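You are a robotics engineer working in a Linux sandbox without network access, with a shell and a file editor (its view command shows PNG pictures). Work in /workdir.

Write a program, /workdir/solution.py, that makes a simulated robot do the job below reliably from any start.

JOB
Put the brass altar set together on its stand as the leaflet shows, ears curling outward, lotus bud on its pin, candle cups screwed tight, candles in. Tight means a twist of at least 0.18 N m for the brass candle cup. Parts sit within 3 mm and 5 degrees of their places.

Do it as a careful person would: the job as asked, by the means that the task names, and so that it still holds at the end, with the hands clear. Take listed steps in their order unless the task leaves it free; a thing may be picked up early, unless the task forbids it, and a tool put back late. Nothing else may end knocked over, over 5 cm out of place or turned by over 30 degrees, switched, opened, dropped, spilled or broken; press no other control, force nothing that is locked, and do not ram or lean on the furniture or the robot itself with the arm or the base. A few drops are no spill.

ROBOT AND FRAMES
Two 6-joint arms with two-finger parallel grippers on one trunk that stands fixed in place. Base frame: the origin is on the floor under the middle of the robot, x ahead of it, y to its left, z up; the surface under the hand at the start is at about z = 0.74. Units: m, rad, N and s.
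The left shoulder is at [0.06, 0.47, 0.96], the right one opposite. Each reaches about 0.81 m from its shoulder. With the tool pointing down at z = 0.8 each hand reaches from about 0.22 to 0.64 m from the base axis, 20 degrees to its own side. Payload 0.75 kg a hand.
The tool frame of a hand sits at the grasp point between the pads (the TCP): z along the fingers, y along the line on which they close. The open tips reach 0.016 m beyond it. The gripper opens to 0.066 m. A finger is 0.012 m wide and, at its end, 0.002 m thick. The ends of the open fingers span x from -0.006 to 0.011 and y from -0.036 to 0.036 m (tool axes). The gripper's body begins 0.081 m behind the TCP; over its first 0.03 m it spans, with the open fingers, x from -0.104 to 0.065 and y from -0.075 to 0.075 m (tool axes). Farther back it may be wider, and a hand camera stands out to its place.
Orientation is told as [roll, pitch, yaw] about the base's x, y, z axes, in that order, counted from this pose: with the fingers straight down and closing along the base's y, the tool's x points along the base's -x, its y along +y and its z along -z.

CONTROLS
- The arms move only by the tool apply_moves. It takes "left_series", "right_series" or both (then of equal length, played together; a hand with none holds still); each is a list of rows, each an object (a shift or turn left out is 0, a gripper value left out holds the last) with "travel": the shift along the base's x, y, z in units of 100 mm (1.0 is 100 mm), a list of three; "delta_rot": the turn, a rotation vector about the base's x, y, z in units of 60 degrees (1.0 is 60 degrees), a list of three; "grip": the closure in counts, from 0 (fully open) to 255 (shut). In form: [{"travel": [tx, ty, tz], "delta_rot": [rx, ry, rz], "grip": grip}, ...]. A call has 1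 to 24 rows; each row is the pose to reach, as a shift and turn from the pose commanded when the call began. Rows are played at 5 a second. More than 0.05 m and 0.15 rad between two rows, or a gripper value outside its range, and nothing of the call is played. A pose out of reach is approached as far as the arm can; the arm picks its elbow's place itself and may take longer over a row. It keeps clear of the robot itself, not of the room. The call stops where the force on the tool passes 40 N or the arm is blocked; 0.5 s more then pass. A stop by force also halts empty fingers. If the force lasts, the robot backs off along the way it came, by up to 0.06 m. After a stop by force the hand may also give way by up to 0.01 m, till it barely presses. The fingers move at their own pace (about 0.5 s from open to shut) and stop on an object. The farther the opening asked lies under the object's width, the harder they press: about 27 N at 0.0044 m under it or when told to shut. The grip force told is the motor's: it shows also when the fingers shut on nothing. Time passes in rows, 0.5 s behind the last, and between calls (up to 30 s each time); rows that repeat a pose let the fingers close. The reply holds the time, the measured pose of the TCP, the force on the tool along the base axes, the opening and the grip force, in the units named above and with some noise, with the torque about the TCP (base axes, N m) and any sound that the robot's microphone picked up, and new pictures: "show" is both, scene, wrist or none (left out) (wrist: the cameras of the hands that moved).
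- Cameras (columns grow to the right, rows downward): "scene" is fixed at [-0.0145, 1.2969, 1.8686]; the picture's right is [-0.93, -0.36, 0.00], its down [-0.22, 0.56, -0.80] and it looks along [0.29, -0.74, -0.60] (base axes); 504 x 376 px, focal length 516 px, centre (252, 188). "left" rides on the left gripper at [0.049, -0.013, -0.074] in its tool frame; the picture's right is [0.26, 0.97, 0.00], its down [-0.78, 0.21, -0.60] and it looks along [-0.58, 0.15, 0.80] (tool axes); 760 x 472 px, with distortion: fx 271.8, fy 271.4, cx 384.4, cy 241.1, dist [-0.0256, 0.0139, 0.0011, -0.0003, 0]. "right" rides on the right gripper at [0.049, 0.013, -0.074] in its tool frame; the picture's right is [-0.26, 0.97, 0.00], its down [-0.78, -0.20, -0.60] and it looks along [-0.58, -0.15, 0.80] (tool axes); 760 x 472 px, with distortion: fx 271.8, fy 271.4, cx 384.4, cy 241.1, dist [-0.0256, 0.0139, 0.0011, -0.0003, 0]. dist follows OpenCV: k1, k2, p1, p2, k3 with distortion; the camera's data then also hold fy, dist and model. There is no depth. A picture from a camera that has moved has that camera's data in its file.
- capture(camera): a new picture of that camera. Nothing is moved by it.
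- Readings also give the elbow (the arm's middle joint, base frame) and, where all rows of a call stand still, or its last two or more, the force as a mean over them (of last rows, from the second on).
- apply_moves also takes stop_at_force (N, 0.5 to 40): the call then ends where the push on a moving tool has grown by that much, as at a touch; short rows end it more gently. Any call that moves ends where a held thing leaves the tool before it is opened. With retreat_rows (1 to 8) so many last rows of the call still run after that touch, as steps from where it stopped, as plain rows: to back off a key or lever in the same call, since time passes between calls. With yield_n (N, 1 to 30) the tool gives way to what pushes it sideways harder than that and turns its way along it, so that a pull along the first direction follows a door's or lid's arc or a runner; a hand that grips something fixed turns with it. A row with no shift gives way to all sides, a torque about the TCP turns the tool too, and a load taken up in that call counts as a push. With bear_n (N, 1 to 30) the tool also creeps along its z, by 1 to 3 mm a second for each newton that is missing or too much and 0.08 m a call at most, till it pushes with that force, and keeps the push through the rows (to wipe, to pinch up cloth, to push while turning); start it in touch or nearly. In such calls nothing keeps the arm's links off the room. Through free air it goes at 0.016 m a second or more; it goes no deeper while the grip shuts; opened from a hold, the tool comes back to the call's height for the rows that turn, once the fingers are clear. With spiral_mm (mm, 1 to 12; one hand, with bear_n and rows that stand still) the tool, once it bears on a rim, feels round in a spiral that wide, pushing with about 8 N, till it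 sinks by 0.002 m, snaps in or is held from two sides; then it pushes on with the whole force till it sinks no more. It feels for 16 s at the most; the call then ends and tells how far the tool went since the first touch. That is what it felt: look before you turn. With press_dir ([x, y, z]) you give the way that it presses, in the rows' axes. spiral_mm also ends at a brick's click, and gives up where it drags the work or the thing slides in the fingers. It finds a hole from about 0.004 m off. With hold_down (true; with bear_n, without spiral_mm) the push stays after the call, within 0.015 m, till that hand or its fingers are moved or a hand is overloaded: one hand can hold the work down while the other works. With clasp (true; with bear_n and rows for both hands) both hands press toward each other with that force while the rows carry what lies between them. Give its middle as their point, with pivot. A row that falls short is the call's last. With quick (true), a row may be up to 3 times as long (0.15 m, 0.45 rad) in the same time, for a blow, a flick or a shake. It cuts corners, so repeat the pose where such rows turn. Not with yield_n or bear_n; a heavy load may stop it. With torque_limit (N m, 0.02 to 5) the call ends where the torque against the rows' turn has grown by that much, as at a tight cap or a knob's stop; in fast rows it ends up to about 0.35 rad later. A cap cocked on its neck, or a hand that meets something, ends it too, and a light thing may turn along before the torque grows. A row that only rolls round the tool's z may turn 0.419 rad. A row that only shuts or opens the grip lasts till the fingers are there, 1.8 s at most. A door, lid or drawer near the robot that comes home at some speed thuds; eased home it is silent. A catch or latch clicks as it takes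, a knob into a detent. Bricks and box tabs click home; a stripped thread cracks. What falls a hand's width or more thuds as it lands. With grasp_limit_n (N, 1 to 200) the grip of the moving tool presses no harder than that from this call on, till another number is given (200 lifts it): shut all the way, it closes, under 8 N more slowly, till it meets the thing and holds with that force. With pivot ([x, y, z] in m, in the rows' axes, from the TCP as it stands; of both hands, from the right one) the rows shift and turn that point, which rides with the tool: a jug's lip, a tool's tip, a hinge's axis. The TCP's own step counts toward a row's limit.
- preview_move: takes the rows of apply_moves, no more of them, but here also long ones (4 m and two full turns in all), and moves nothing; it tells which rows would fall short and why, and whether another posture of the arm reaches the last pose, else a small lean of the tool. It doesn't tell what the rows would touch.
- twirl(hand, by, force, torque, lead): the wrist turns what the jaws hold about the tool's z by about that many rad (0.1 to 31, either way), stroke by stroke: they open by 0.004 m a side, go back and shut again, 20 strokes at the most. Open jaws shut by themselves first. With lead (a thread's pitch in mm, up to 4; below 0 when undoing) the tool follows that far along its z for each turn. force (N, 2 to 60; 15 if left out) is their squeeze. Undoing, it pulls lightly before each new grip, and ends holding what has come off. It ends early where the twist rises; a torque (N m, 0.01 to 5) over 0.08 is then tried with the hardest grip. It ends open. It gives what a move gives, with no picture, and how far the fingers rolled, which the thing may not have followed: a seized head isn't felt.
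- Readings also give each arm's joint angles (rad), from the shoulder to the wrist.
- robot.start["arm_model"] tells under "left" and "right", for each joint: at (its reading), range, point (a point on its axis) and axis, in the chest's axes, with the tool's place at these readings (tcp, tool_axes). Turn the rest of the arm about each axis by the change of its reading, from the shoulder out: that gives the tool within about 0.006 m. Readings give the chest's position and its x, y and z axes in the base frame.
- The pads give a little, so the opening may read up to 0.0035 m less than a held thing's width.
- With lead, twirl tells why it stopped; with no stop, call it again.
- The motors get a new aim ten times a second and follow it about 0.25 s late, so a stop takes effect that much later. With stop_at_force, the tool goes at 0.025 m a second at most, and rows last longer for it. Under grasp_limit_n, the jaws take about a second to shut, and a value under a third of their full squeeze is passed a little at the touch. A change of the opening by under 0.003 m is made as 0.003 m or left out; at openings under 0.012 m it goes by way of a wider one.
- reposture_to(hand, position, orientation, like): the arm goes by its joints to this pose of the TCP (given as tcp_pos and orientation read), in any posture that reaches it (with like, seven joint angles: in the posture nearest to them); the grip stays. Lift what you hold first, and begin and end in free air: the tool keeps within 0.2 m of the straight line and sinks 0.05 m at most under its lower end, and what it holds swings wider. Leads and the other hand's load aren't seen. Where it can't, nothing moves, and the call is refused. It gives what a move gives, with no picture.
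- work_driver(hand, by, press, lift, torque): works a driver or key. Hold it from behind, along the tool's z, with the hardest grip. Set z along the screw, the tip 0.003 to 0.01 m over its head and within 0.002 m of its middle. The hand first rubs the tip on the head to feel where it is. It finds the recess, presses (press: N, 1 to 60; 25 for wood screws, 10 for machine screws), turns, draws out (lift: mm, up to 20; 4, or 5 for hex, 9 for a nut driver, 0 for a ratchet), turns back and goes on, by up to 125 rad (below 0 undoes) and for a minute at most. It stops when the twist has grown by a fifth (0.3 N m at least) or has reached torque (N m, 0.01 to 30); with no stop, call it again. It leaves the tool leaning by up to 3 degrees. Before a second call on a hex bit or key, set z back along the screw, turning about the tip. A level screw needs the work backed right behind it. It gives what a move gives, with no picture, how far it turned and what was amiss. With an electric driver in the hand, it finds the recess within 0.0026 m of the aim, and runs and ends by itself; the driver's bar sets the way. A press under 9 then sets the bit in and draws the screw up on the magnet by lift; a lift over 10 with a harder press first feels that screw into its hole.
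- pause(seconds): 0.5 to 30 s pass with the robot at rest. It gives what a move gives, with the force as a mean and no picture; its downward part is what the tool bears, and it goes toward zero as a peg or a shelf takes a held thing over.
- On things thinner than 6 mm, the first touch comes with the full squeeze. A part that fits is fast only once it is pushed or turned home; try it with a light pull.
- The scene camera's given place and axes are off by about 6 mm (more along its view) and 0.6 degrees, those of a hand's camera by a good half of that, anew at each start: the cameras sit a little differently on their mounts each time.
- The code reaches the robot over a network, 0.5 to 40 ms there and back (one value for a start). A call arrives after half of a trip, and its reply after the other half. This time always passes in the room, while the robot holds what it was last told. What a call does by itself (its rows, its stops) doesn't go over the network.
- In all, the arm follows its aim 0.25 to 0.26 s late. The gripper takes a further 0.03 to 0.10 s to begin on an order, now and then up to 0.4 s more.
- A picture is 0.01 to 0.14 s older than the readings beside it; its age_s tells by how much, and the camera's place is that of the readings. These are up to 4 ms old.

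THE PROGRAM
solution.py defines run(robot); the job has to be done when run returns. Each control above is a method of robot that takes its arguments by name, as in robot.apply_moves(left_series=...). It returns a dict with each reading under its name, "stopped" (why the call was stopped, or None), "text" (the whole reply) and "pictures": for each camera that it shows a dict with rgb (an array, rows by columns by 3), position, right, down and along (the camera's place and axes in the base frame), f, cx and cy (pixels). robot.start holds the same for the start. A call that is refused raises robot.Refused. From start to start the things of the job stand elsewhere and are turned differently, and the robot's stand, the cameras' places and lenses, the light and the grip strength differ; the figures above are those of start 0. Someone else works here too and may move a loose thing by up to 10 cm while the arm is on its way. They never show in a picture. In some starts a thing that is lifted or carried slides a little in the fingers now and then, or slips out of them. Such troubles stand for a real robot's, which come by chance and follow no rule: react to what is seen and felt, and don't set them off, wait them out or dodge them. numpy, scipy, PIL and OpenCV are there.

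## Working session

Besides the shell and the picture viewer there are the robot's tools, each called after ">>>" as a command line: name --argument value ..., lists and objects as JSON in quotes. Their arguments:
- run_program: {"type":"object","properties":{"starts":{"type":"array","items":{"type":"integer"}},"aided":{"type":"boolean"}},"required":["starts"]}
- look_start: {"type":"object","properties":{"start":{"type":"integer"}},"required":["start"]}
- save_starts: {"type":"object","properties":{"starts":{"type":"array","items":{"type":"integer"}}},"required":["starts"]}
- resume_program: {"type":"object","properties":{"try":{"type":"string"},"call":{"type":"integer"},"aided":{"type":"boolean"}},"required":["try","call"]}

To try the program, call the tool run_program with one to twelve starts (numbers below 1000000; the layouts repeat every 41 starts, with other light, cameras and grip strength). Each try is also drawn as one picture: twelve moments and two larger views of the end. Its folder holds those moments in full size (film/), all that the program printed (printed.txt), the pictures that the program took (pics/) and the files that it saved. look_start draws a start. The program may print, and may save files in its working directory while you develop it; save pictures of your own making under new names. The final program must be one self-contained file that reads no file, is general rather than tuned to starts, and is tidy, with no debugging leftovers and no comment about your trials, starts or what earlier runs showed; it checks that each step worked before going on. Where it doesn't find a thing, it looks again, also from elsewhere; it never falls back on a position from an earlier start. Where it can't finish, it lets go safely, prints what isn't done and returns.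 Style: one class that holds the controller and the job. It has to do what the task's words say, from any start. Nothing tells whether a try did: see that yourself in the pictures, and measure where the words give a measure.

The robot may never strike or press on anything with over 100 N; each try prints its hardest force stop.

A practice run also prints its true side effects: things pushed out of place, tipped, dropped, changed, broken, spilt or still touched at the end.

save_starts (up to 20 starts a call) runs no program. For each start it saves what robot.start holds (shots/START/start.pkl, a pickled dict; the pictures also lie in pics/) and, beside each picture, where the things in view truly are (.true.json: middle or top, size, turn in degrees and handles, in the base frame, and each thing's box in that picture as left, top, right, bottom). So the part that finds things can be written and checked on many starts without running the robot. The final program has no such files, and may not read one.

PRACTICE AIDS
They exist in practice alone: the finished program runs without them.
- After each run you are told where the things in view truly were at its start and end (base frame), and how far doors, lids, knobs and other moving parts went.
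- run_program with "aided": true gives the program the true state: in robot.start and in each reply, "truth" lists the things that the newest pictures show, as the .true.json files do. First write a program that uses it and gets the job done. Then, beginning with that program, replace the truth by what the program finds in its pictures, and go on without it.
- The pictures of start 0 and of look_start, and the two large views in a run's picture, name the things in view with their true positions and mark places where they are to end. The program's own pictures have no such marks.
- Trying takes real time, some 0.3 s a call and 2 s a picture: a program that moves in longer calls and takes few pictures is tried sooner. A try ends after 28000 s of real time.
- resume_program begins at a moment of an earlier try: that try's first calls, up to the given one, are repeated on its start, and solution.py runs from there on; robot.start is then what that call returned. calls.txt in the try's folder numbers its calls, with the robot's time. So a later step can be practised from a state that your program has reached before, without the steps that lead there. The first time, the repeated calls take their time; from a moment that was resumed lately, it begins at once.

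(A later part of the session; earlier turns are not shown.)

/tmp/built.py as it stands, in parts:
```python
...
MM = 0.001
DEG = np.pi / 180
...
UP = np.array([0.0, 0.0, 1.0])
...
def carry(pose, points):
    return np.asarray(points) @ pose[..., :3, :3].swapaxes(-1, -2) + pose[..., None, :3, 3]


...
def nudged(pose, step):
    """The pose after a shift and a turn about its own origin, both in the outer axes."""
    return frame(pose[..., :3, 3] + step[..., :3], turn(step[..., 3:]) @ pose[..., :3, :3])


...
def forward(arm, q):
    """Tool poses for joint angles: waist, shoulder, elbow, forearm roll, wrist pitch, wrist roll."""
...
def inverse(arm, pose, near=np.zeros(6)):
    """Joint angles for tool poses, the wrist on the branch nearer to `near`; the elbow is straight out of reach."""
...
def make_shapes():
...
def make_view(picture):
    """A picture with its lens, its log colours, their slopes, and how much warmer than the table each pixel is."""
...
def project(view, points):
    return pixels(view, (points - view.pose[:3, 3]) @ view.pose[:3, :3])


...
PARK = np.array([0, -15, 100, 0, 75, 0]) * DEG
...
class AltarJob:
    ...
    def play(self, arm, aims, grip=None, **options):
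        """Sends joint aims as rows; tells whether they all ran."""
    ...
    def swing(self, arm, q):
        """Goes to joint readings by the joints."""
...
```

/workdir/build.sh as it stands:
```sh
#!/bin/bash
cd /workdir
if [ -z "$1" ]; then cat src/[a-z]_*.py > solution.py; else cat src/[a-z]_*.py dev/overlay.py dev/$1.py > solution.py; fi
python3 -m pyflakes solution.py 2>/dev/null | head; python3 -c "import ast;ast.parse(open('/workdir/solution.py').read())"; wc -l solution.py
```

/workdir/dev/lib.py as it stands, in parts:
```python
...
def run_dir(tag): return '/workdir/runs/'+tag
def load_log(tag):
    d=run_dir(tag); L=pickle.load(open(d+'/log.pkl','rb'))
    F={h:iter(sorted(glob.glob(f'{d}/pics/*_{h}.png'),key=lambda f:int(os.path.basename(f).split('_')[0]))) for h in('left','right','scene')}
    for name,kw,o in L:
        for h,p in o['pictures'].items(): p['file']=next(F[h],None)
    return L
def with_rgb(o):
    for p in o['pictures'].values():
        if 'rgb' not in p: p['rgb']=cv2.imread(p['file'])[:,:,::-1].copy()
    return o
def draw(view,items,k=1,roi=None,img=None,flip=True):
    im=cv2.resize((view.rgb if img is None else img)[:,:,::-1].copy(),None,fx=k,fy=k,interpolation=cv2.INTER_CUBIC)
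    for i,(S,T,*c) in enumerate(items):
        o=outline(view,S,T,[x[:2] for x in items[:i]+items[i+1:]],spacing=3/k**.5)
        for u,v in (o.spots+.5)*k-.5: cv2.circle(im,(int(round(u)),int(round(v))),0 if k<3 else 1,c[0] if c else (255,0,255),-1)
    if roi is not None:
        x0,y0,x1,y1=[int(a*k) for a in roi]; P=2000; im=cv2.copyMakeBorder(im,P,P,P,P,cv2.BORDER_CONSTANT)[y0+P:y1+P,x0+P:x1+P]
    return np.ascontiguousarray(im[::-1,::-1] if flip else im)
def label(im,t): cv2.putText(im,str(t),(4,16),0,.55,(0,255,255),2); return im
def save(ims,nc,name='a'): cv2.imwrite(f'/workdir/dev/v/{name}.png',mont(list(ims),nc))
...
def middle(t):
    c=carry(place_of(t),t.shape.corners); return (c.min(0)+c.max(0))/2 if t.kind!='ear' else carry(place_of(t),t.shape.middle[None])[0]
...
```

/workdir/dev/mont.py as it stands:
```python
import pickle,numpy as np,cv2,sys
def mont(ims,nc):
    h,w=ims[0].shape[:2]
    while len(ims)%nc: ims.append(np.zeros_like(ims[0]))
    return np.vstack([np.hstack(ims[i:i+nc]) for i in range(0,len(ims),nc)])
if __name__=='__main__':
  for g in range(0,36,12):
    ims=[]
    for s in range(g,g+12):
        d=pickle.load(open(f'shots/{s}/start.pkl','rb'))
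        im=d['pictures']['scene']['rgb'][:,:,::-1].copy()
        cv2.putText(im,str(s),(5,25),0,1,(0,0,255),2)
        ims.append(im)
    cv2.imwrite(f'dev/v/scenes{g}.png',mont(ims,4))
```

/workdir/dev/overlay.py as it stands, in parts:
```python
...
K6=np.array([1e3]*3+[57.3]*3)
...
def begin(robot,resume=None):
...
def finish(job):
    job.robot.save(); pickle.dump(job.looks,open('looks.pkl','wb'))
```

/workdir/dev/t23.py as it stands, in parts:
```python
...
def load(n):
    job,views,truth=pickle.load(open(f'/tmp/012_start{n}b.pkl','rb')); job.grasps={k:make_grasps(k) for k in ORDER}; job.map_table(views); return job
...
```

```bash
cd /workdir; head -90 runs/015_start1/printed.txt | cut -c1-100
```

```text
joint 1
 0.40 [-0.18  1.49  0.34 -0.26  0.33  0.24] [-2.60 -1.60 -0.80] [ 0.01  0.03 -0.01]
 0.80 [-0.18  1.48  0.35 -0.64  0.30  0.38] [-1.80 -1.20 -0.90] [ 0.03  0.00  0.01]
 1.20 [-0.18  1.67  0.32 -0.29  0.31  0.11] [-1.20 -1.50  0.70] [-0.04  0.02  0.04]
 1.60 [-0.10  2.17  0.35 -0.80  0.15  0.69] [-5.60 -2.70  0.00] [ 0.07 -0.02 -0.08]
 1.20 [-0.09  2.17  0.32 -0.60  0.08  0.29] [ 0.20 -0.10  0.20] [ 0.00  0.02  0.07]
 0.80 [-0.08  2.18  0.30 -0.70  0.10  0.36] [ 2.00  0.80  0.40] [-0.07 -0.01  0.07]
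 0.40 [-0.08  2.15  0.31 -0.29  0.07 -0.03] [ 5.40  3.20  0.50] [-0.04  0.00  0.04]
 0.00 [-0.08  2.16  0.33 -0.22  0.13 -0.13] [ 6.50  3.20 -1.10] [ 0.00  0.03  0.03]
-0.40 [-0.07  1.97  0.36 -0.13  0.06 -0.19] [ 4.70  3.20 -0.50] [-0.08  0.04  0.04]
-0.80 [-0.06  1.49  0.33 -0.70  0.09  0.55] [ 4.00  1.70 -1.20] [ 0.06 -0.04 -0.08]
-1.20 [-0.06  0.94  0.39 -0.62  0.11  0.39] [ 5.40  3.60 -1.30] [ 0.02  0.05  0.06]
-1.60 [-0.05  0.56  0.40 -0.29  0.11 -0.03] [ 6.80  3.10  0.10] [-0.03  0.00  0.04]
-0.80 [-0.05  0.57  0.40  0.38  0.10 -0.72] [ 2.70  1.20  0.40] [-0.04  0.02  0.10]
 0.00 [-0.08  0.73  0.52 -0.39  0.20  0.16] [-5.50 -3.50 -0.80] [ 0.05 -0.01 -0.12]
joint 2
 0.30 [-0.06  0.82  0.44 -0.21  0.08  0.00] [-0.50 -0.20  0.80] [ 0.05 -0.05 -0.08]
 0.60 [-0.08  0.85  0.52  0.25  0.18 -0.63] [ 2.30  0.60  1.10] [-0.04 -0.04  0.01]
 0.90 [-0.05  0.89  1.29  0.06 -0.19 -0.25] [ 3.30  2.20  1.30] [ 0.00  0.05  0.14]
 1.20 [-0.05  0.89  1.39  0.19 -0.21 -0.30] [ 2.50  1.70  1.70] [-0.03 -0.01  0.02]
 0.90 [-0.07  0.87  1.54 -0.49 -0.19  0.27] [-3.80 -1.40 -0.80] [ 0.03  0.00 -0.03]
 0.60 [-0.03  0.84  1.41 -0.07 -0.12 -0.28] [-5.90 -2.40 -0.10] [ 0.01 -0.07 -0.08]
 0.30 [-0.01  0.86  1.33  0.11  0.02 -0.32] [-5.30 -2.20 -1.80] [ 0.04 -0.04 -0.17]
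 0.00 [-0.05  0.86  1.24  0.30  0.08 -0.52] [-1.80 -1.60  0.10] [-0.11  0.01  0.05]
-0.30 [-0.04  0.84  0.61 -0.22  0.01 -0.01] [-4.80 -2.20 -1.00] [ 0.05 -0.01 -0.05]
-0.60 [ 0.00  0.83  0.53 -0.11  0.01 -0.12] [-3.10 -1.60 -0.80] [-0.05 -0.01  0.03]
-0.90 [-0.03  0.83 -0.28 -0.64  0.09  0.25] [-3.40 -0.60 -0.70] [-0.03  0.02  0.07]
-1.20 [-0.03  0.74 -0.37 -0.99  0.08  0.58] [-5.30 -2.90 -0.70] [ 0.01 -0.04 -0.10]
-0.60 [-0.03  0.81 -0.41 -0.08  0.10 -0.12] [ 2.40  2.90  1.60] [-0.05  0.05  0.09]
 0.00 [-0.03  0.84  0.05 -0.03  0.10 -0.14] [ 1.50  0.40  1.10] [-0.04 -0.04  0.01]
joint 3
 0.30 [-0.02  0.82  0.09 -0.02  0.07 -0.15] [ 0.90  1.50  1.70] [-0.04 -0.01 -0.01]
 0.60 [-0.03  0.81  0.10  0.00  0.09 -0.02] [-0.30 -0.40  0.70] [ 0.05 -0.03 -0.09]
 0.90 [-0.03  0.80  0.12 -0.01  0.19  0.38] [-1.00 -0.30  0.40] [-0.02 -0.11 -0.10]
 1.20 [-0.04  0.82  0.09  0.41  0.24  0.27] [ 0.70  0.30 -0.20] [-0.05 -0.05 -0.05]
 0.90 [-0.05  0.83  0.18  1.16  0.29 -0.46] [ 3.10  2.10  1.00] [-0.09 -0.01  0.02]
 0.60 [-0.04  0.83  0.18  0.96 -0.02 -0.43] [ 2.00  0.10  0.50] [ 0.03  0.05  0.11]
 0.30 [-0.03  0.79  0.24 -0.28  0.08  0.52] [-3.70 -2.00  0.20] [ 0.06 -0.04 -0.08]
 0.00 [-0.03  0.79  0.24 -0.28  0.08  0.52] [-3.40 -1.10 -0.20] [ 0.07 -0.05 -0.13]
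-0.30 [-0.02  0.80  0.24 -0.90  0.08  0.57] [-2.50 -2.00  0.40] [ 0.04  0.05  0.04]
-0.60 [-0.02  0.78  0.26 -1.05  0.08  0.37] [-0.90 -0.20  0.20] [ 0.04  0.00 -0.05]
-0.90 [-0.02  0.85  0.17 -1.48  0.07  0.49] [-0.50 -0.40  0.30] [ 0.05  0.02 -0.01]
-1.20 [-0.05  0.78  0.26 -2.18  0.08  0.89] [-3.80 -1.90 -1.00] [ 0.07 -0.02 -0.08]
-0.60 [-0.05  0.81  0.23 -1.89  0.12  0.77] [ 0.10 -0.50  0.60] [-0.03  0.01  0.04]
 0.00 [-0.02  0.86  0.19 -1.32  0.04  0.79] [-0.80 -0.70  0.50] [-0.06 -0.02  0.02]
joint 4
 0.30 [-0.02  0.84  0.21 -0.09  0.19 -0.18] [ 1.80  1.50  0.30] [-0.02 -0.03 -0.10]
 0.60 [-0.02  0.86  0.51  0.17  0.18 -0.42] [ 3.30  1.30  1.10] [-0.03 -0.05 -0.04]
 0.90 [-0.04  0.83  0.56  0.16  0.73 -0.32] [-2.30 -0.30  0.10] [-0.04 -0.13 -0.09]
 1.20 [-0.01  0.83  0.58 -0.13  1.02 -0.30] [-1.30 -1.30  0.10] [ 0.10 -0.03 -0.14]
 0.90 [-0.03  0.80  0.51 -0.50  1.29  0.09] [-5.50 -3.30 -0.10] [ 0.05 -0.08 -0.16]
 0.60 [-0.02  0.81  0.46 -0.92  1.24  0.90] [-5.10 -2.20 -1.40] [-0.01  0.12  0.13]
 0.30 [-0.03  0.83  0.43 -0.53  0.80  0.55] [-2.00 -1.80  0.40] [-0.05  0.02  0.10]
 0.00 [-0.03  0.83  0.45 -0.81  0.55  0.54] [-2.10 -0.80 -1.30] [ 0.01  0.13  0.12]
-0.30 [-0.02  0.83  0.43 -0.32 -0.23 -0.15] [ 1.80  0.50  0.60] [-0.08  0.05  0.11]
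-0.60 [-0.04  0.80  0.46 -0.54 -0.19  0.15] [-3.90 -2.40 -1.30] [ 0.01 -0.01 -0.03]
-0.90 [-0.04  0.85  0.38 -0.79 -0.50  0.38] [-1.30 -0.90 -0.30] [ 0.00  0.08  0.11]
-1.20 [-0.03  0.82  0.45 -0.94 -0.58  0.49] [-4.20 -2.20 -1.30] [ 0.05  0.02  0.01]
-0.60 [-0.03  0.85  0.39 -0.67 -0.59  0.39] [-0.60 -0.20  0.20] [-0.01 -0.01  0.01]
 0.00 [-0.04  0.84  0.42 -0.71 -0.18  0.54] [-1.40 -0.20 -0.80] [ 0.04 -0.01 -0.14]
joint 0
 0.15 [-0.01  0.85  0.39  0.02 -0.17 -0.41] [-0.20  0.50  0.10] [-0.07 -0.04 -0.03]
 0.30 [ 0.31  0.85  0.41 -0.01 -0.22 -0.33] [ 1.90  1.40  1.40] [-0.01  0.02  0.02]
 0.45 [ 0.44  0.83  0.40 -0.20 -0.20 -0.11] [ 0.30 -0.10  0.20] [ 0.02  0.04  0.01]
 0.60 [ 0.48  0.82  0.41 -0.24 -0.18 -0.15] [-0.50 -0.80  1.20] [-0.01 -0.05 -0.06]
 0.45 [ 0.49  0.84  0.41  0.18 -0.01 -0.53] [-2.40 -1.50  0.70] [ 0.00 -0.08 -0.15]
 0.30 [ 0.34  0.85  0.42  0.26  0.08 -0.61] [-1.40 -0.70  0.90] [ 0.01 -0.09 -0.11]
 0.15 [ 0.33  0.83  0.41 -0.26  0.12  0.28] [ 0.10 -0.90  0.00] [ 0.05  0.02  0.01]
 0.00 [ 0.15  0.80  0.49 -0.28  0.17  0.17] [-5.70 -3.20 -0.80] [ 0.04 -0.05 -0.10]
-0.15 [ 0.09  0.85  0.40 -0.27  0.12  0.17] [-1.30 -0.20  0.30] [ 0.00  0.04  0.11]
-0.30 [-0.09  0.81  0.47 -0.27  0.05  0.16] [-4.00 -2.20  0.20] [ 0.00  0.00 -0.05]
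-0.45 [-0.24  0.79  0.47 -0.29  0.09  0.16] [-4.20 -0.80 -0.10] [ 0.02 -0.05 -0.06]
-0.60 [-0.59  0.77  0.54 -0.02  0.18 -0.22] [-2.30 -0.70 -1.50] [-0.03 -0.08 -0.14]
-0.30 [-0.53  0.80  0.46 -0.15  0.24 -0.04] [-3.90 -1.80  0.70] [ 0.04  0.05  0.06]
 0.00 [-0.08  0.86  0.40 -0.23 -0.01 -0.01] [ 0.30  0.50  0.80] [-0.01  0.08  0.10]
joint 1
 0.40 [-0.06  1.28  0.54 -0.27  0.22  0.18] [-2.20 -2.50 -0.90] [ 0.05 -0.13  0.02]
 0.80 [-0.06  1.28  0.56 -0.26 -0.00  0.29] [ 0.20 -0.70  2.00] [-0.07  0.12  0.01]
 1.20 [-0.07  1.56  0.57 -0.16  0.23  0.17] [-3.20 -1.50 -0.40] [ 0.04 -0.14  0.00]
 1.60 [-0.08  1.71  0.57 -0.12  0.00  0.19] [-0.10 -0.40  1.30] [-0.12  0.11  0.00]
 1.20 [-0.10  1.68  0.56 -0.06  0.22  0.16] [-2.70 -1.30 -0.50] [ 0.07 -0.11 -0.01]
 0.80 [-0.08  1.68  0.54 -0.04  0.34  0.16] [-0.30  0.20 -1.60] [-0.03 -0.04 -0.01]
 0.40 [-0.08  1.69  0.52 -0.02  0.22  0.15] [ 3.30  1.60 -0.70] [-0.05  0.13 -0.02]
 0.00 [-0.08  1.66  0.55 -0.02  0.24  0.15] [ 2.00  0.70 -1.40] [ 0.09 -0.11 -0.03]
-0.40 [-0.04  1.51  0.52  0.07  0.22  0.08] [ 2.50  1.50 -1.80] [ 0.02 -0.04  0.02]
-0.80 [-0.08  1.10  0.55 -0.27  0.22  0.18] [ 2.60  1.10 -2.20] [ 0.01 -0.02  0.02]
-1.20 [-0.07  0.77  0.53 -0.16  0.37  0.17] [ 2.10  2.20 -0.70] [ 0.05 -0.13 -0.01]
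-1.60 [-0.04  0.08  0.51  0.07  0.35  0.08] [ 3.10  1.80 -0.60] [-0.09  0.09  0.03]
-0.80 [-0.02  0.08  0.51 -0.12  0.07  0.01] [ 2.60  0.80  0.30] [-0.02  0.11  0.00]
 0.00 [-0.05  0.28  0.53  0.04  0.19 -0.10] [-2.50 -0.60  0.50] [ 0.00 -0.12 -0.01]
```

```bash
cd /workdir; cat > dev/e6.py <<'E'
def run(robot):
    job=begin(robot); job.verbose=False; np.set_printoptions(precision=2,floatmode='fixed',sign=' ')
    a=job.arms[1]; job.swing(job.arms[0],PARK)
    q=np.radians([30,35,60,60,31,-80]); job.swing(a,q); job.swing(a,q); base=a.aim.copy(); job.play(a,[base]*4); T=forward(a,base)
    def go(step,n=3):
        aim=inverse(a,nudged(T,np.array(step,float)/K6),base); job.play(a,[aim]*n); print(step,np.degrees(aim-base),'|',np.degrees(a.q-aim))
    for k in range(4): go([0,0,0,0,0,0]); go([5,0,0,0,0,0])
    print('ramp x')
    for k in range(14): go([5+k*.25,0,0,0,0,0])
    print('ramp pitch')
    for k in range(14): go([8,0,0,0,round(k*.1,1),0])
    print('ramp roll of wrist')
    for k in range(14):
        aim=base.copy(); aim[5]+=k*.1*DEG; job.play(a,[aim]*3); print(k,np.degrees(a.q-base))
    finish(job)
E
./build.sh e6
```

```text
1365 solution.py
```

>>> run_program --starts '[1]' --aided true

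```text
start 1: the program ran to its end; ended at 64 s after 54 calls; force stops 0; side effects: none; picture: runs/016_start1/film.png
truly, at the start (base frame, m): brass bell piece middle [0.553, 0.244, 0.755], turned -31.0 degrees; brass vase piece middle [0.395, -0.309, 0.763], turned -50.0 degrees; brass drip pan middle [0.462, 0.276, 0.747], turned 14.0 degrees; brass neck piece middle [0.588, -0.033, 0.752], turned -19.0 degrees; red altar candle middle [0.245, -0.249, 0.775], turned -84.0 degrees; brass censer ear middle [0.283, -0.175, 0.748], turned -76.0 degrees; brass bell piece middle [0.575, -0.406, 0.755], turned 80.0 degrees; brass vase piece middle [0.4, 0.201, 0.763], turned -72.0 degrees; brass drip pan middle [0.492, -0.437, 0.747], turned 70.0 degrees; brass neck piece middle [0.35, -0.133, 0.752], turned 5.0 degrees; red altar candle middle [0.249, -0.293, 0.775], turned -84.0 degrees; brass censer ear middle [0.262, -0.412, 0.774], turned -84.0 degrees; brass censer pot middle [0.295, 0.257, 0.777], turned -76.0 degrees; brass censer lid middle [0.342, -0.045, 0.765], turned 0.0 degrees; brass lotus bud middle [0.592, -0.153, 0.758], turned 1.0 degrees; brass candle cup middle [0.316, 0.063, 0.757], turned -166.0 degrees
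truly, at the end (base frame, m): brass bell piece middle [0.553, 0.244, 0.755], turned -31.0 degrees; brass vase piece middle [0.395, -0.309, 0.763], turned -50.0 degrees; brass drip pan middle [0.462, 0.276, 0.747], turned 14.0 degrees; brass neck piece middle [0.588, -0.033, 0.752], turned -19.0 degrees; red altar candle middle [0.245, -0.249, 0.775], turned -84.0 degrees; brass censer ear middle [0.283, -0.175, 0.748], turned -76.0 degrees; brass bell piece middle [0.575, -0.406, 0.755], turned 80.0 degrees; brass vase piece middle [0.4, 0.201, 0.763], turned -72.0 degrees; brass drip pan middle [0.492, -0.437, 0.747], turned 70.0 degrees; brass neck piece middle [0.35, -0.133, 0.752], turned 5.0 degrees; red altar candle middle [0.249, -0.293, 0.775], turned -84.0 degrees; brass censer ear middle [0.262, -0.412, 0.774], turned -84.0 degrees; brass censer pot middle [0.295, 0.257, 0.777], turned -76.0 degrees; brass censer lid middle [0.342, -0.045, 0.765], turned 0.0 degrees; brass lotus bud middle [0.592, -0.153, 0.758], turned 1.0 degrees; brass candle cup middle [0.316, 0.063, 0.757], turned -166.0 degrees
64 -0.49  0.04  0.17]
[7.25, 0, 0, 0, 0, 0] [-0.40  1.63 -2.83 -1.36  0.94  1.58] | [ 0.20  0.56  0.73 -0.38 -0.03  0.01]
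[7.5, 0, 0, 0, 0, 0] [-0.41  1.69 -2.93 -1.41  0.98  1.64] | [ 0.20  0.60  0.75 -0.41 -0.05  0.07]
[7.75, 0, 0, 0, 0, 0] [-0.42  1.75 -3.03 -1.45  1.01  1.69] | [ 0.21  0.54  0.85 -0.37 -0.09  0.01]
[8.0, 0, 0, 0, 0, 0] [-0.44  1.81 -3.13 -1.50  1.05  1.75] | [ 0.23  0.48  0.95 -0.32 -0.12 -0.05]
[8.25, 0, 0, 0, 0, 0] [-0.45  1.86 -3.23 -1.55  1.08  1.81] | [ 0.24  0.42  1.05 -0.27 -0.16 -0.10]
ramp pitch
[8, 0, 0, 0, 0.0, 0] [-0.44  1.81 -3.13 -1.50  1.05  1.75] | [ 0.23  0.48  0.95 -0.32 -0.12 -0.05]
[8, 0, 0, 0, 0.1, 0] [-0.44  1.83 -3.21 -1.63  1.12  1.96] | [ 0.23  0.46  1.02 -0.19 -0.20 -0.26]
[8, 0, 0, 0, 0.2, 0] [-0.45  1.85 -3.28 -1.76  1.20  2.17] | [ 0.24  0.44  1.10 -0.06 -0.28 -0.47]
[8, 0, 0, 0, 0.3, 0] [-0.45  1.88 -3.35 -1.89  1.28  2.39] | [ 0.24  0.41  1.17  0.07 -0.35 -0.68]
[8, 0, 0, 0, 0.4, 0] [-0.46  1.90 -3.43 -2.02  1.35  2.60] | [ 0.10  0.50  0.88 -0.31  0.13 -0.04]
[8, 0, 0, 0, 0.5, 0] [-0.47  1.92 -3.50 -2.14  1.43  2.81] | [ 0.09  0.56  0.78 -0.28  0.14 -0.24]
[8, 0, 0, 0, 0.6, 0] [-0.47  1.95 -3.58 -2.27  1.51  3.02] | [ 0.10  0.54  0.85 -0.15  0.06 -0.45]
[8, 0, 0, 0, 0.7, 0] [-0.48  1.97 -3.65 -2.40  1.59  3.22] | [ 0.10  0.51  0.92 -0.12 -0.01 -0.53]
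[8, 0, 0, 0, 0.8, 0] [-0.48  1.99 -3.73 -2.52  1.67  3.43] | [ 0.11  0.48  1.00  0.00 -0.09 -0.74]
[8, 0, 0, 0, 0.9, 0] [-0.49  2.02 -3.80 -2.65  1.75  3.64] | [ 0.09  0.54  0.77 -0.80 -0.16  0.43]
[8, 0, 0, 0, 1.0, 0] [-0.49  2.04 -3.88 -2.77  1.82  3.85] | [ 0.11  0.50  0.94 -0.26 -0.27  0.12]
[8, 0, 0, 0, 1.1, 0] [-0.50  2.07 -3.95 -2.89  1.90  4.05] | [ 0.11  0.47  1.01 -0.14 -0.35 -0.09]
[8, 0, 0, 0, 1.2, 0] [-0.51  2.09 -4.03 -3.02  1.98  4.26] | [ 0.10  0.46  1.06 -0.02 -0.37 -0.29]
[8, 0, 0, 0, 1.3, 0] [-0.51  2.12 -4.11 -3.14  2.06  4.46] | [ 0.10  0.73  0.55 -0.49  0.01  0.50]
ramp roll of wrist
0 [-0.06  2.64 -0.40 -1.04  0.35  0.92]
1 [-0.11  2.53 -0.31 -1.05  0.42  0.90]
2 [-0.10  2.46 -0.32 -1.06  0.37  0.90]
3 [-0.10  2.46 -0.32 -1.06  0.37  0.90]
4 [-0.12  2.48 -0.29 -0.69  0.44  0.78]
5 [-0.12  2.48 -0.29 -0.69  0.44  0.78]
6 [-0.12  2.48 -0.29 -0.69  0.44  0.78]
7 [-0.12  2.48 -0.29 -0.69  0.44  0.78]
8 [-0.09  2.30  0.19 -0.35  0.03  0.76]
9 [-0.09  2.30  0.19 -0.35  0.03  0.76]
10 [-0.09  2.31  0.15 -0.24  0.06  0.78]
11 [-0.09  2.31  0.15 -0.24  0.06  0.78]
12 [-0.09  2.31  0.15 -0.24  0.06  0.78]
13 [-0.09  2.31  0.15 -0.24  0.06  0.78]
```

```bash
cd /workdir; cat runs/016_start1/printed.txt | cut -c1-120
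```

```text
[0, 0, 0, 0, 0, 0] [-0.00  0.00  0.00  0.00 -0.00 -0.00] | [-0.02  1.07  0.97  0.08 -0.17 -0.42]
[5, 0, 0, 0, 0, 0] [-0.27  1.12 -1.93 -0.93  0.64  1.08] | [ 0.13  0.06  1.71  0.63 -0.38 -1.10]
[0, 0, 0, 0, 0, 0] [-0.00  0.00  0.00  0.00 -0.00 -0.00] | [-0.14  1.30  0.07 -0.05  0.19 -0.31]
[5, 0, 0, 0, 0, 0] [-0.27  1.12 -1.93 -0.93  0.64  1.08] | [ 0.14  0.22  1.46  0.28 -0.42 -0.82]
[0, 0, 0, 0, 0, 0] [-0.00  0.00  0.00  0.00 -0.00 -0.00] | [-0.14  1.39  0.17  0.07  0.11 -0.44]
[5, 0, 0, 0, 0, 0] [-0.27  1.12 -1.93 -0.93  0.64  1.08] | [ 0.12  0.40  1.24  0.37 -0.29 -0.92]
[0, 0, 0, 0, 0, 0] [-0.00  0.00  0.00  0.00 -0.00 -0.00] | [-0.16  1.59  0.20  0.17  0.17 -0.57]
[5, 0, 0, 0, 0, 0] [-0.27  1.12 -1.93 -0.93  0.64  1.08] | [ 0.08  0.39  0.92 -0.40  0.11  0.12]
ramp x
[5.0, 0, 0, 0, 0, 0] [-0.27  1.12 -1.93 -0.93  0.64  1.08] | [ 0.08  0.38  0.92 -0.44  0.11  0.10]
[5.25, 0, 0, 0, 0, 0] [-0.29  1.17 -2.03 -0.98  0.68  1.14] | [ 0.10  0.34  1.01 -0.35  0.07  0.06]
[5.5, 0, 0, 0, 0, 0] [-0.30  1.23 -2.13 -1.03  0.71  1.19] | [ 0.11  0.28  1.11 -0.30  0.03  0.01]
[5.75, 0, 0, 0, 0, 0] [-0.32  1.29 -2.23 -1.07  0.74  1.25] | [ 0.13  0.22  1.21 -0.26 -0.00 -0.05]
[6.0, 0, 0, 0, 0, 0] [-0.33  1.34 -2.33 -1.12  0.78  1.30] | [ 0.14  0.46  0.89 -0.33 -0.05  0.00]
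[6.25, 0, 0, 0, 0, 0] [-0.34  1.40 -2.43 -1.17  0.81  1.36] | [ 0.15  0.41  0.99 -0.28 -0.08 -0.05]
[6.5, 0, 0, 0, 0, 0] [-0.36  1.46 -2.53 -1.22  0.84  1.41] | [ 0.17  0.35  1.09 -0.23 -0.11 -0.11]
[6.75, 0, 0, 0, 0, 0] [-0.37  1.52 -2.63 -1.26  0.88  1.47] | [ 0.17  0.67  0.56 -0.54  0.04  0.24]
[7.0, 0, 0, 0, 0, 0] [-0.38  1.57 -2.73 -1.31  0.91  1.53] | [ 0.17  0.62  0.64 -0.49  0.04  0.17]
[7.25, 0, 0, 0, 0, 0] [-0.40  1.63 -2.83 -1.36  0.94  1.58] | [ 0.20  0.56  0.73 -0.38 -0.03  0.01]
[7.5, 0, 0, 0, 0, 0] [-0.41  1.69 -2.93 -1.41  0.98  1.64] | [ 0.20  0.60  0.75 -0.41 -0.05  0.07]
[7.75, 0, 0, 0, 0, 0] [-0.42  1.75 -3.03 -1.45  1.01  1.69] | [ 0.21  0.54  0.85 -0.37 -0.09  0.01]
[8.0, 0, 0, 0, 0, 0] [-0.44  1.81 -3.13 -1.50  1.05  1.75] | [ 0.23  0.48  0.95 -0.32 -0.12 -0.05]
[8.25, 0, 0, 0, 0, 0] [-0.45  1.86 -3.23 -1.55  1.08  1.81] | [ 0.24  0.42  1.05 -0.27 -0.16 -0.10]
ramp pitch
[8, 0, 0, 0, 0.0, 0] [-0.44  1.81 -3.13 -1.50  1.05  1.75] | [ 0.23  0.48  0.95 -0.32 -0.12 -0.05]
[8, 0, 0, 0, 0.1, 0] [-0.44  1.83 -3.21 -1.63  1.12  1.96] | [ 0.23  0.46  1.02 -0.19 -0.20 -0.26]
[8, 0, 0, 0, 0.2, 0] [-0.45  1.85 -3.28 -1.76  1.20  2.17] | [ 0.24  0.44  1.10 -0.06 -0.28 -0.47]
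[8, 0, 0, 0, 0.3, 0] [-0.45  1.88 -3.35 -1.89  1.28  2.39] | [ 0.24  0.41  1.17  0.07 -0.35 -0.68]
[8, 0, 0, 0, 0.4, 0] [-0.46  1.90 -3.43 -2.02  1.35  2.60] | [ 0.10  0.50  0.88 -0.31  0.13 -0.04]
[8, 0, 0, 0, 0.5, 0] [-0.47  1.92 -3.50 -2.14  1.43  2.81] | [ 0.09  0.56  0.78 -0.28  0.14 -0.24]
[8, 0, 0, 0, 0.6, 0] [-0.47  1.95 -3.58 -2.27  1.51  3.02] | [ 0.10  0.54  0.85 -0.15  0.06 -0.45]
[8, 0, 0, 0, 0.7, 0] [-0.48  1.97 -3.65 -2.40  1.59  3.22] | [ 0.10  0.51  0.92 -0.12 -0.01 -0.53]
[8, 0, 0, 0, 0.8, 0] [-0.48  1.99 -3.73 -2.52  1.67  3.43] | [ 0.11  0.48  1.00  0.00 -0.09 -0.74]
[8, 0, 0, 0, 0.9, 0] [-0.49  2.02 -3.80 -2.65  1.75  3.64] | [ 0.09  0.54  0.77 -0.80 -0.16  0.43]
[8, 0, 0, 0, 1.0, 0] [-0.49  2.04 -3.88 -2.77  1.82  3.85] | [ 0.11  0.50  0.94 -0.26 -0.27  0.12]
[8, 0, 0, 0, 1.1, 0] [-0.50  2.07 -3.95 -2.89  1.90  4.05] | [ 0.11  0.47  1.01 -0.14 -0.35 -0.09]
[8, 0, 0, 0, 1.2, 0] [-0.51  2.09 -4.03 -3.02  1.98  4.26] | [ 0.10  0.46  1.06 -0.02 -0.37 -0.29]
[8, 0, 0, 0, 1.3, 0] [-0.51  2.12 -4.11 -3.14  2.06  4.46] | [ 0.10  0.73  0.55 -0.49  0.01  0.50]
ramp roll of wrist
0 [-0.06  2.64 -0.40 -1.04  0.35  0.92]
1 [-0.11  2.53 -0.31 -1.05  0.42  0.90]
2 [-0.10  2.46 -0.32 -1.06  0.37  0.90]
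3 [-0.10  2.46 -0.32 -1.06  0.37  0.90]
4 [-0.12  2.48 -0.29 -0.69  0.44  0.78]
5 [-0.12  2.48 -0.29 -0.69  0.44  0.78]
6 [-0.12  2.48 -0.29 -0.69  0.44  0.78]
7 [-0.12  2.48 -0.29 -0.69  0.44  0.78]
8 [-0.09  2.30  0.19 -0.35  0.03  0.76]
9 [-0.09  2.30  0.19 -0.35  0.03  0.76]
10 [-0.09  2.31  0.15 -0.24  0.06  0.78]
11 [-0.09  2.31  0.15 -0.24  0.06  0.78]
12 [-0.09  2.31  0.15 -0.24  0.06  0.78]
13 [-0.09  2.31  0.15 -0.24  0.06  0.78]
```

```bash
cd /workdir; cat > dev/e6.py <<'E'
def run(robot):
    job=begin(robot); job.verbose=False; np.set_printoptions(precision=2,floatmode='fixed',sign=' ')
    a=job.arms[1]; job.swing(job.arms[0],PARK)
    q=np.radians([30,35,60,60,31,-80]); job.swing(a,q); job.swing(a,q); base=a.aim.copy(); T=forward(a,base)
    job.lead=lambda arm,path:(path,np.zeros(6))
    def go(step,n=3):
        aim=inverse(a,nudged(T,np.array(step,float)/K6),base); t=job.reply['t']; job.swing(a,aim); print(step,np.degrees(aim-base),'|',np.degrees(a.q-aim),'%.1f'%(job.reply['t']-t))
    for k in range(3): go([0,0,0,0,0,0]); go([5,0,0,0,0,0])
    print('ramp x')
    for k in range(10): go([5+k*.25,0,0,0,0,0])
    for j in range(6):
        print('joint',j)
        for k in [2,4,5,6,7,8,4,0,-2,-4,-5,-6,-7,-8,0]:
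            aim=base.copy(); aim[j]+=k*DEG*[.08,.25,.15,.1,.1,.1][j]; job.swing(a,aim); print(k,np.degrees(a.q-base),'%.2f'%np.degrees(aim-a.q)[j])
    finish(job)
E
./build.sh e6
```

```text
1365 solution.py
```

>>> run_program --starts '[1]' --aided true

```text
start 1: the program ran to its end; ended at 86 s after 109 calls; force stops 0; side effects: none; picture: runs/017_start1/film.png
truly, at the start (base frame, m): brass bell piece middle [0.553, 0.244, 0.755], turned -31.0 degrees; brass vase piece middle [0.395, -0.309, 0.763], turned -50.0 degrees; brass drip pan middle [0.462, 0.276, 0.747], turned 14.0 degrees; brass neck piece middle [0.588, -0.033, 0.752], turned -19.0 degrees; red altar candle middle [0.245, -0.249, 0.775], turned -84.0 degrees; brass censer ear middle [0.283, -0.175, 0.748], turned -76.0 degrees; brass bell piece middle [0.575, -0.406, 0.755], turned 80.0 degrees; brass vase piece middle [0.4, 0.201, 0.763], turned -72.0 degrees; brass drip pan middle [0.492, -0.437, 0.747], turned 70.0 degrees; brass neck piece middle [0.35, -0.133, 0.752], turned 5.0 degrees; red altar candle middle [0.249, -0.293, 0.775], turned -84.0 degrees; brass censer ear middle [0.262, -0.412, 0.774], turned -84.0 degrees; brass censer pot middle [0.295, 0.257, 0.777], turned -76.0 degrees; brass censer lid middle [0.342, -0.045, 0.765], turned 0.0 degrees; brass lotus bud middle [0.592, -0.153, 0.758], turned 1.0 degrees; brass candle cup middle [0.316, 0.063, 0.757], turned -166.0 degrees
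truly, at the end (base frame, m): brass bell piece middle [0.553, 0.244, 0.755], turned -31.0 degrees; brass vase piece middle [0.395, -0.309, 0.763], turned -50.0 degrees; brass drip pan middle [0.462, 0.276, 0.747], turned 14.0 degrees; brass neck piece middle [0.588, -0.033, 0.752], turned -19.0 degrees; red altar candle middle [0.245, -0.249, 0.775], turned -84.0 degrees; brass censer ear middle [0.283, -0.175, 0.748], turned -76.0 degrees; brass bell piece middle [0.575, -0.406, 0.755], turned 80.0 degrees; brass vase piece middle [0.4, 0.201, 0.763], turned -72.0 degrees; brass drip pan middle [0.492, -0.437, 0.747], turned 70.0 degrees; brass neck piece middle [0.35, -0.133, 0.752], turned 5.0 degrees; red altar candle middle [0.249, -0.293, 0.775], turned -84.0 degrees; brass censer ear middle [0.262, -0.412, 0.774], turned -84.0 degrees; brass censer pot middle [0.295, 0.257, 0.777], turned -76.0 degrees; brass censer lid middle [0.342, -0.045, 0.765], turned 0.0 degrees; brass lotus bud middle [0.592, -0.153, 0.758], turned 1.0 degrees; brass candle cup middle [0.316, 0.063, 0.757], turned -166.0 degrees
0.09  0.55  1.34 -0.53  0.08  0.39] -0.74
0 [-0.07  0.50  1.19 -0.42  0.11  0.11] -1.19
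-2 [-0.10  0.49  0.90 -0.21  0.15 -0.02] -1.20
-4 [-0.07  0.47  0.38 -0.61  0.01  0.48] -0.98
-5 [-0.07  0.49  0.08 -0.75  0.03  0.55] -0.83
-6 [-0.08  0.49 -0.17 -1.01  0.06  0.79] -0.73
-7 [-0.09  0.52 -0.40 -1.25  0.10  1.17] -0.65
-8 [-0.09  0.64 -0.59 -0.90  0.38  0.61] -0.61
0 [-0.09  0.66 -0.26 -0.12  0.31 -0.00] 0.26
joint 3
2 [-0.08  0.65 -0.22 -0.13  0.28 -0.02] 0.33
4 [-0.08  0.65 -0.22 -0.13  0.28 -0.02] 0.53
5 [-0.08  0.65 -0.22 -0.13  0.28 -0.02] 0.63
6 [-0.06  0.66 -0.21 -0.12  0.45  0.41] 0.72
7 [-0.08  0.69  0.05  0.59  0.44 -0.25] 0.11
8 [-0.08  0.69  0.05  0.59  0.44 -0.25] 0.21
4 [-0.08  0.69  0.05  0.59  0.44 -0.25] -0.19
0 [-0.08  0.68  0.06 -0.53  0.33  0.51] 0.53
-2 [-0.08  0.69  0.07 -0.45  0.37  0.08] 0.25
-4 [-0.08  0.69  0.07 -0.45  0.37  0.08] 0.05
-5 [-0.09  0.70  0.09 -0.13  0.37 -0.69] -0.37
-6 [-0.09  0.70  0.09 -0.13  0.37 -0.69] -0.47
-7 [-0.05  0.69  0.11 -1.25  0.11  0.16] 0.55
-8 [-0.06  0.69  0.10 -0.93  0.14 -0.00] 0.13
0 [-0.08  0.70  0.07 -0.75  0.23  0.07] 0.75
joint 4
2 [-0.08  0.70  0.07 -0.75  0.23  0.07] -0.03
4 [-0.09  0.70  0.29 -0.57  0.21  0.07] 0.19
5 [-0.08  0.67  0.34 -0.20  0.45 -0.24] 0.05
6 [-0.08  0.68  0.33 -0.12  0.45 -0.24] 0.15
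7 [-0.08  0.68  0.33 -0.12  0.45 -0.24] 0.25
8 [-0.05  0.69  0.44 -0.16  0.43 -0.25] 0.37
4 [-0.02  0.68  0.50 -0.15  0.42 -0.23] -0.02
0 [-0.04  0.67  0.51 -0.00  0.06 -0.40] -0.06
-2 [-0.05  0.67  0.51  0.07  0.01 -0.42] -0.21
-4 [-0.05  0.67  0.51  0.07  0.01 -0.42] -0.41
-5 [-0.05  0.65  0.53 -0.14 -0.00 -0.24] -0.50
-6 [-0.05  0.66  0.51 -0.05 -0.36 -0.31] -0.24
-7 [-0.05  0.67  0.49 -0.05 -0.37 -0.31] -0.33
-8 [-0.05  0.67  0.49 -0.05 -0.37 -0.31] -0.43
0 [-0.04  0.67  0.48 -0.11 -0.39 -0.21] 0.39
joint 5
2 [-0.04  0.67  0.48 -0.11 -0.39 -0.21] 0.41
4 [-0.04  0.67  0.48 -0.11 -0.39 -0.21] 0.61
5 [-0.05  0.67  0.48 -0.14 -0.36  0.16] 0.34
6 [-0.05  0.67  0.48 -0.14 -0.36  0.16] 0.44
7 [-0.05  0.67  0.48 -0.14 -0.36  0.16] 0.54
8 [-0.05  0.67  0.48 -0.14 -0.36  0.16] 0.64
4 [-0.05  0.67  0.48 -0.14 -0.36  0.16] 0.24
0 [-0.04  0.68  0.49 -0.12 -0.03 -0.10] 0.10
-2 [-0.04  0.68  0.49 -0.12 -0.03 -0.10] -0.10
-4 [-0.04  0.68  0.49 -0.12 -0.03 -0.10] -0.30
-5 [-0.04  0.68  0.49 -0.12 -0.03 -0.10] -0.40
-6 [-0.04  0.72  0.45 -0.70 -0.07 -0.01] -0.59
-7 [-0.04  0.72  0.45 -0.70 -0.07 -0.01] -0.69
-8 [-0.04  0.72  0.45 -0.70 -0.07 -0.01] -0.79
0 [-0.05  0.71  0.49 -0.22 -0.05 -0.26] 0.26
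```

```bash
cd /workdir; head -84 runs/017_start1/printed.txt | cut -c1-120
```

```text
[0, 0, 0, 0, 0, 0] [ 0.00  0.00 -0.00 -0.00  0.00  0.00] | [-0.03  1.79  0.80 -0.94  0.12  0.39] 0.8
[5, 0, 0, 0, 0, 0] [-0.28  1.11 -1.91 -0.94  0.64  1.09] | [ 0.25  0.62  1.11 -0.68 -0.32  0.40] 0.8
[0, 0, 0, 0, 0, 0] [ 0.00  0.00 -0.00 -0.00  0.00  0.00] | [-0.02  1.81  0.17 -0.96  0.10  0.49] 0.8
[5, 0, 0, 0, 0, 0] [-0.28  1.11 -1.91 -0.94  0.64  1.09] | [ 0.24  0.59  1.05 -0.70 -0.22  0.39] 0.8
[0, 0, 0, 0, 0, 0] [ 0.00  0.00 -0.00 -0.00  0.00  0.00] | [-0.03  1.80 -0.15 -1.10  0.25  0.68] 0.8
[5, 0, 0, 0, 0, 0] [-0.28  1.11 -1.91 -0.94  0.64  1.09] | [ 0.22  0.59  1.11 -0.06 -0.20 -0.30] 0.8
ramp x
[5.0, 0, 0, 0, 0, 0] [-0.28  1.11 -1.91 -0.94  0.64  1.09] | [ 0.18  0.63  1.00 -0.08 -0.12 -0.31] 0.7
[5.25, 0, 0, 0, 0, 0] [-0.29  1.17 -2.01 -0.99  0.68  1.14] | [ 0.19  0.58  1.10 -0.03 -0.15 -0.36] 0.8
[5.5, 0, 0, 0, 0, 0] [-0.31  1.22 -2.11 -1.04  0.71  1.20] | [ 0.25  0.51  0.95 -0.18 -0.19 -0.21] 0.7
[5.75, 0, 0, 0, 0, 0] [-0.32  1.28 -2.21 -1.09  0.74  1.25] | [ 0.26  0.46  1.03 -0.14 -0.23 -0.26] 0.8
[6.0, 0, 0, 0, 0, 0] [-0.33  1.34 -2.31 -1.13  0.77  1.31] | [ 0.27  0.40  1.13 -0.09 -0.27 -0.32] 0.8
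[6.25, 0, 0, 0, 0, 0] [-0.35  1.39 -2.40 -1.18  0.81  1.36] | [ 0.17  0.50  0.92 -0.18 -0.05 -0.20] 0.7
[6.5, 0, 0, 0, 0, 0] [-0.36  1.45 -2.50 -1.23  0.84  1.42] | [ 0.18  0.44  1.01 -0.13 -0.08 -0.25] 0.8
[6.75, 0, 0, 0, 0, 0] [-0.37  1.51 -2.60 -1.28  0.87  1.48] | [ 0.19  0.38  1.11 -0.09 -0.11 -0.31] 0.7
[7.0, 0, 0, 0, 0, 0] [-0.39  1.57 -2.70 -1.33  0.91  1.53] | [ 0.21  0.34  1.19 -0.04 -0.15 -0.36] 0.8
[7.25, 0, 0, 0, 0, 0] [-0.40  1.62 -2.80 -1.37  0.94  1.59] | [ 0.22  0.28  1.29  0.01 -0.19 -0.42] 0.7
joint 0
2 [ 0.00  2.04  0.07 -0.55  0.15  0.15] 0.16
4 [ 0.26  2.10  0.27 -0.53 -0.10  0.17] 0.06
5 [ 0.37  2.04  0.34 -0.53 -0.11  0.17] 0.03
6 [ 0.38  2.02  0.42  0.06  0.02 -0.26] 0.10
7 [ 0.39  2.03  0.40  0.19  0.02 -0.32] 0.17
8 [ 0.40  2.03  0.38  0.19  0.02 -0.32] 0.24
4 [ 0.37  2.04  0.41 -0.44  0.10 -0.03] -0.05
0 [ 0.18  2.02  0.41 -0.21  0.06 -0.03] -0.18
-2 [-0.02  2.04  0.42 -0.13  0.14 -0.14] -0.14
-4 [-0.25  2.02  0.40 -0.13  0.32 -0.12] -0.07
-5 [-0.30  2.02  0.40 -0.03  0.15 -0.32] -0.10
-6 [-0.31  2.01  0.44  0.06  0.04 -0.45] -0.17
-7 [-0.31  2.01  0.44  0.06  0.04 -0.45] -0.25
-8 [-0.51  1.99  0.43  0.19  0.06 -0.71] -0.13
0 [-0.13  2.02  0.40 -0.31  0.06 -0.14] 0.13
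joint 1
2 [-0.07  1.99  0.47 -0.25  0.02 -0.15] -1.49
4 [-0.07  2.01  0.47 -0.25  0.01 -0.15] -1.01
5 [-0.09  2.02  0.45 -0.62  0.04  0.48] -0.77
6 [-0.08  2.01  0.46 -0.35  0.04  0.07] -0.51
7 [-0.11  2.15  0.47  0.15  0.06 -0.44] -0.40
8 [-0.10  2.45  0.49  0.22  0.02 -0.51] -0.45
4 [-0.08  2.54  0.36 -0.54  0.10  0.17] -1.54
0 [-0.09  2.27  0.39 -0.15  0.09 -0.31] -2.27
-2 [-0.06  1.86  0.37 -0.14  0.08 -0.25] -2.36
-4 [-0.10  1.47  0.37 -0.23  0.11 -0.06] -2.47
-5 [-0.07  1.12  0.34 -0.15  0.12 -0.14] -2.37
-6 [-0.07  0.93  0.36 -0.55  0.11  0.27] -2.43
-7 [-0.06  0.56  0.34 -0.53  0.10  0.18] -2.31
-8 [-0.07  0.39  0.28 -0.37  0.13 -0.05] -2.39
0 [-0.08  0.38  0.51 -0.21  0.05  0.08] -0.38
joint 2
2 [-0.07  0.49  0.51 -0.58 -0.00  0.38] -0.21
4 [-0.09  0.52  0.93 -0.04  0.07 -0.31] -0.33
5 [-0.06  0.55  1.00 -0.22 -0.00 -0.02] -0.25
6 [-0.06  0.55  0.99 -0.31  0.02 -0.01] -0.09
7 [-0.07  0.56  1.24 -0.04  0.05 -0.25] -0.19
8 [-0.08  0.56  1.29 -0.13  0.02 -0.21] -0.09
4 [-0.09  0.55  1.34 -0.53  0.08  0.39] -0.74
0 [-0.07  0.50  1.19 -0.42  0.11  0.11] -1.19
-2 [-0.10  0.49  0.90 -0.21  0.15 -0.02] -1.20
-4 [-0.07  0.47  0.38 -0.61  0.01  0.48] -0.98
-5 [-0.07  0.49  0.08 -0.75  0.03  0.55] -0.83
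-6 [-0.08  0.49 -0.17 -1.01  0.06  0.79] -0.73
-7 [-0.09  0.52 -0.40 -1.25  0.10  1.17] -0.65
-8 [-0.09  0.64 -0.59 -0.90  0.38  0.61] -0.61
0 [-0.09  0.66 -0.26 -0.12  0.31 -0.00] 0.26
joint 3
2 [-0.08  0.65 -0.22 -0.13  0.28 -0.02] 0.33
4 [-0.08  0.65 -0.22 -0.13  0.28 -0.02] 0.53
5 [-0.08  0.65 -0.22 -0.13  0.28 -0.02] 0.63
6 [-0.06  0.66 -0.21 -0.12  0.45  0.41] 0.72
7 [-0.08  0.69  0.05  0.59  0.44 -0.25] 0.11
8 [-0.08  0.69  0.05  0.59  0.44 -0.25] 0.21
4 [-0.08  0.69  0.05  0.59  0.44 -0.25] -0.19
0 [-0.08  0.68  0.06 -0.53  0.33  0.51] 0.53
-2 [-0.08  0.69  0.07 -0.45  0.37  0.08] 0.25
-4 [-0.08  0.69  0.07 -0.45  0.37  0.08] 0.05
-5 [-0.09  0.70  0.09 -0.13  0.37 -0.69] -0.37
-6 [-0.09  0.70  0.09 -0.13  0.37 -0.69] -0.47
-7 [-0.05  0.69  0.11 -1.25  0.11  0.16] 0.55
-8 [-0.06  0.69  0.10 -0.93  0.14 -0.00] 0.13
0 [-0.08  0.70  0.07 -0.75  0.23  0.07] 0.75
joint 4
2 [-0.08  0.70  0.07 -0.75  0.23  0.07] -0.03
4 [-0.09  0.70  0.29 -0.57  0.21  0.07] 0.19
```

```bash
cd /workdir/dev; cat > lk.py <<'E'
"""lk.py TAG [k=zoom] [r=half size px] [c=cols] [raw] n1 n2 ...: crops of looks with the model drawn"""
from lib import *
def looks(tag): return {l.n:l for l in pickle.load(open(run_dir(tag)+'/looks.pkl','rb'))}
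def view_of(L,l):
    o=with_rgb([o for n,kw,o in L if o['n']==l.n][0]); v=make_view(o['pictures'][l.side]); v.pose=l.pose; return v
if __name__=='__main__':
    tag=sys.argv[1]; opt=dict(k=3,r=70,c=3); opt.update({a.split('=')[0]:float(a.split('=')[1]) for a in sys.argv[2:] if '=' in a}); ns=[int(a) for a in sys.argv[2:] if a.isdigit()]
    L=load_log(tag); K=looks(tag); S=make_shapes(); ims=[]
    for n in ns:
        l=K[n]; v=view_of(L,l); kind,T=l.things[l.target]; u,w=project(v,carry(T,S[kind].middle[None])+opt.get('dz',0)*MM*UP)[0]; r=opt['r']
        roi=(u-r,w-r,u+r,w+r) if r else None
        if 'raw' in sys.argv or 'both' in sys.argv: ims.append(label(draw(v,[],opt['k'],roi,flip=False),n))
        if 'raw' not in sys.argv: ims.append(label(draw(v,[(S[k],T) for k,T in l.things],opt['k'],roi,flip=False),n))
    save(ims,int(opt['c']))
E
python3 lk.py 014_start1 k=4 r=55 c=3 dz=-22 raw 56 125 188 280 427 519
```

```text
(no output)
```

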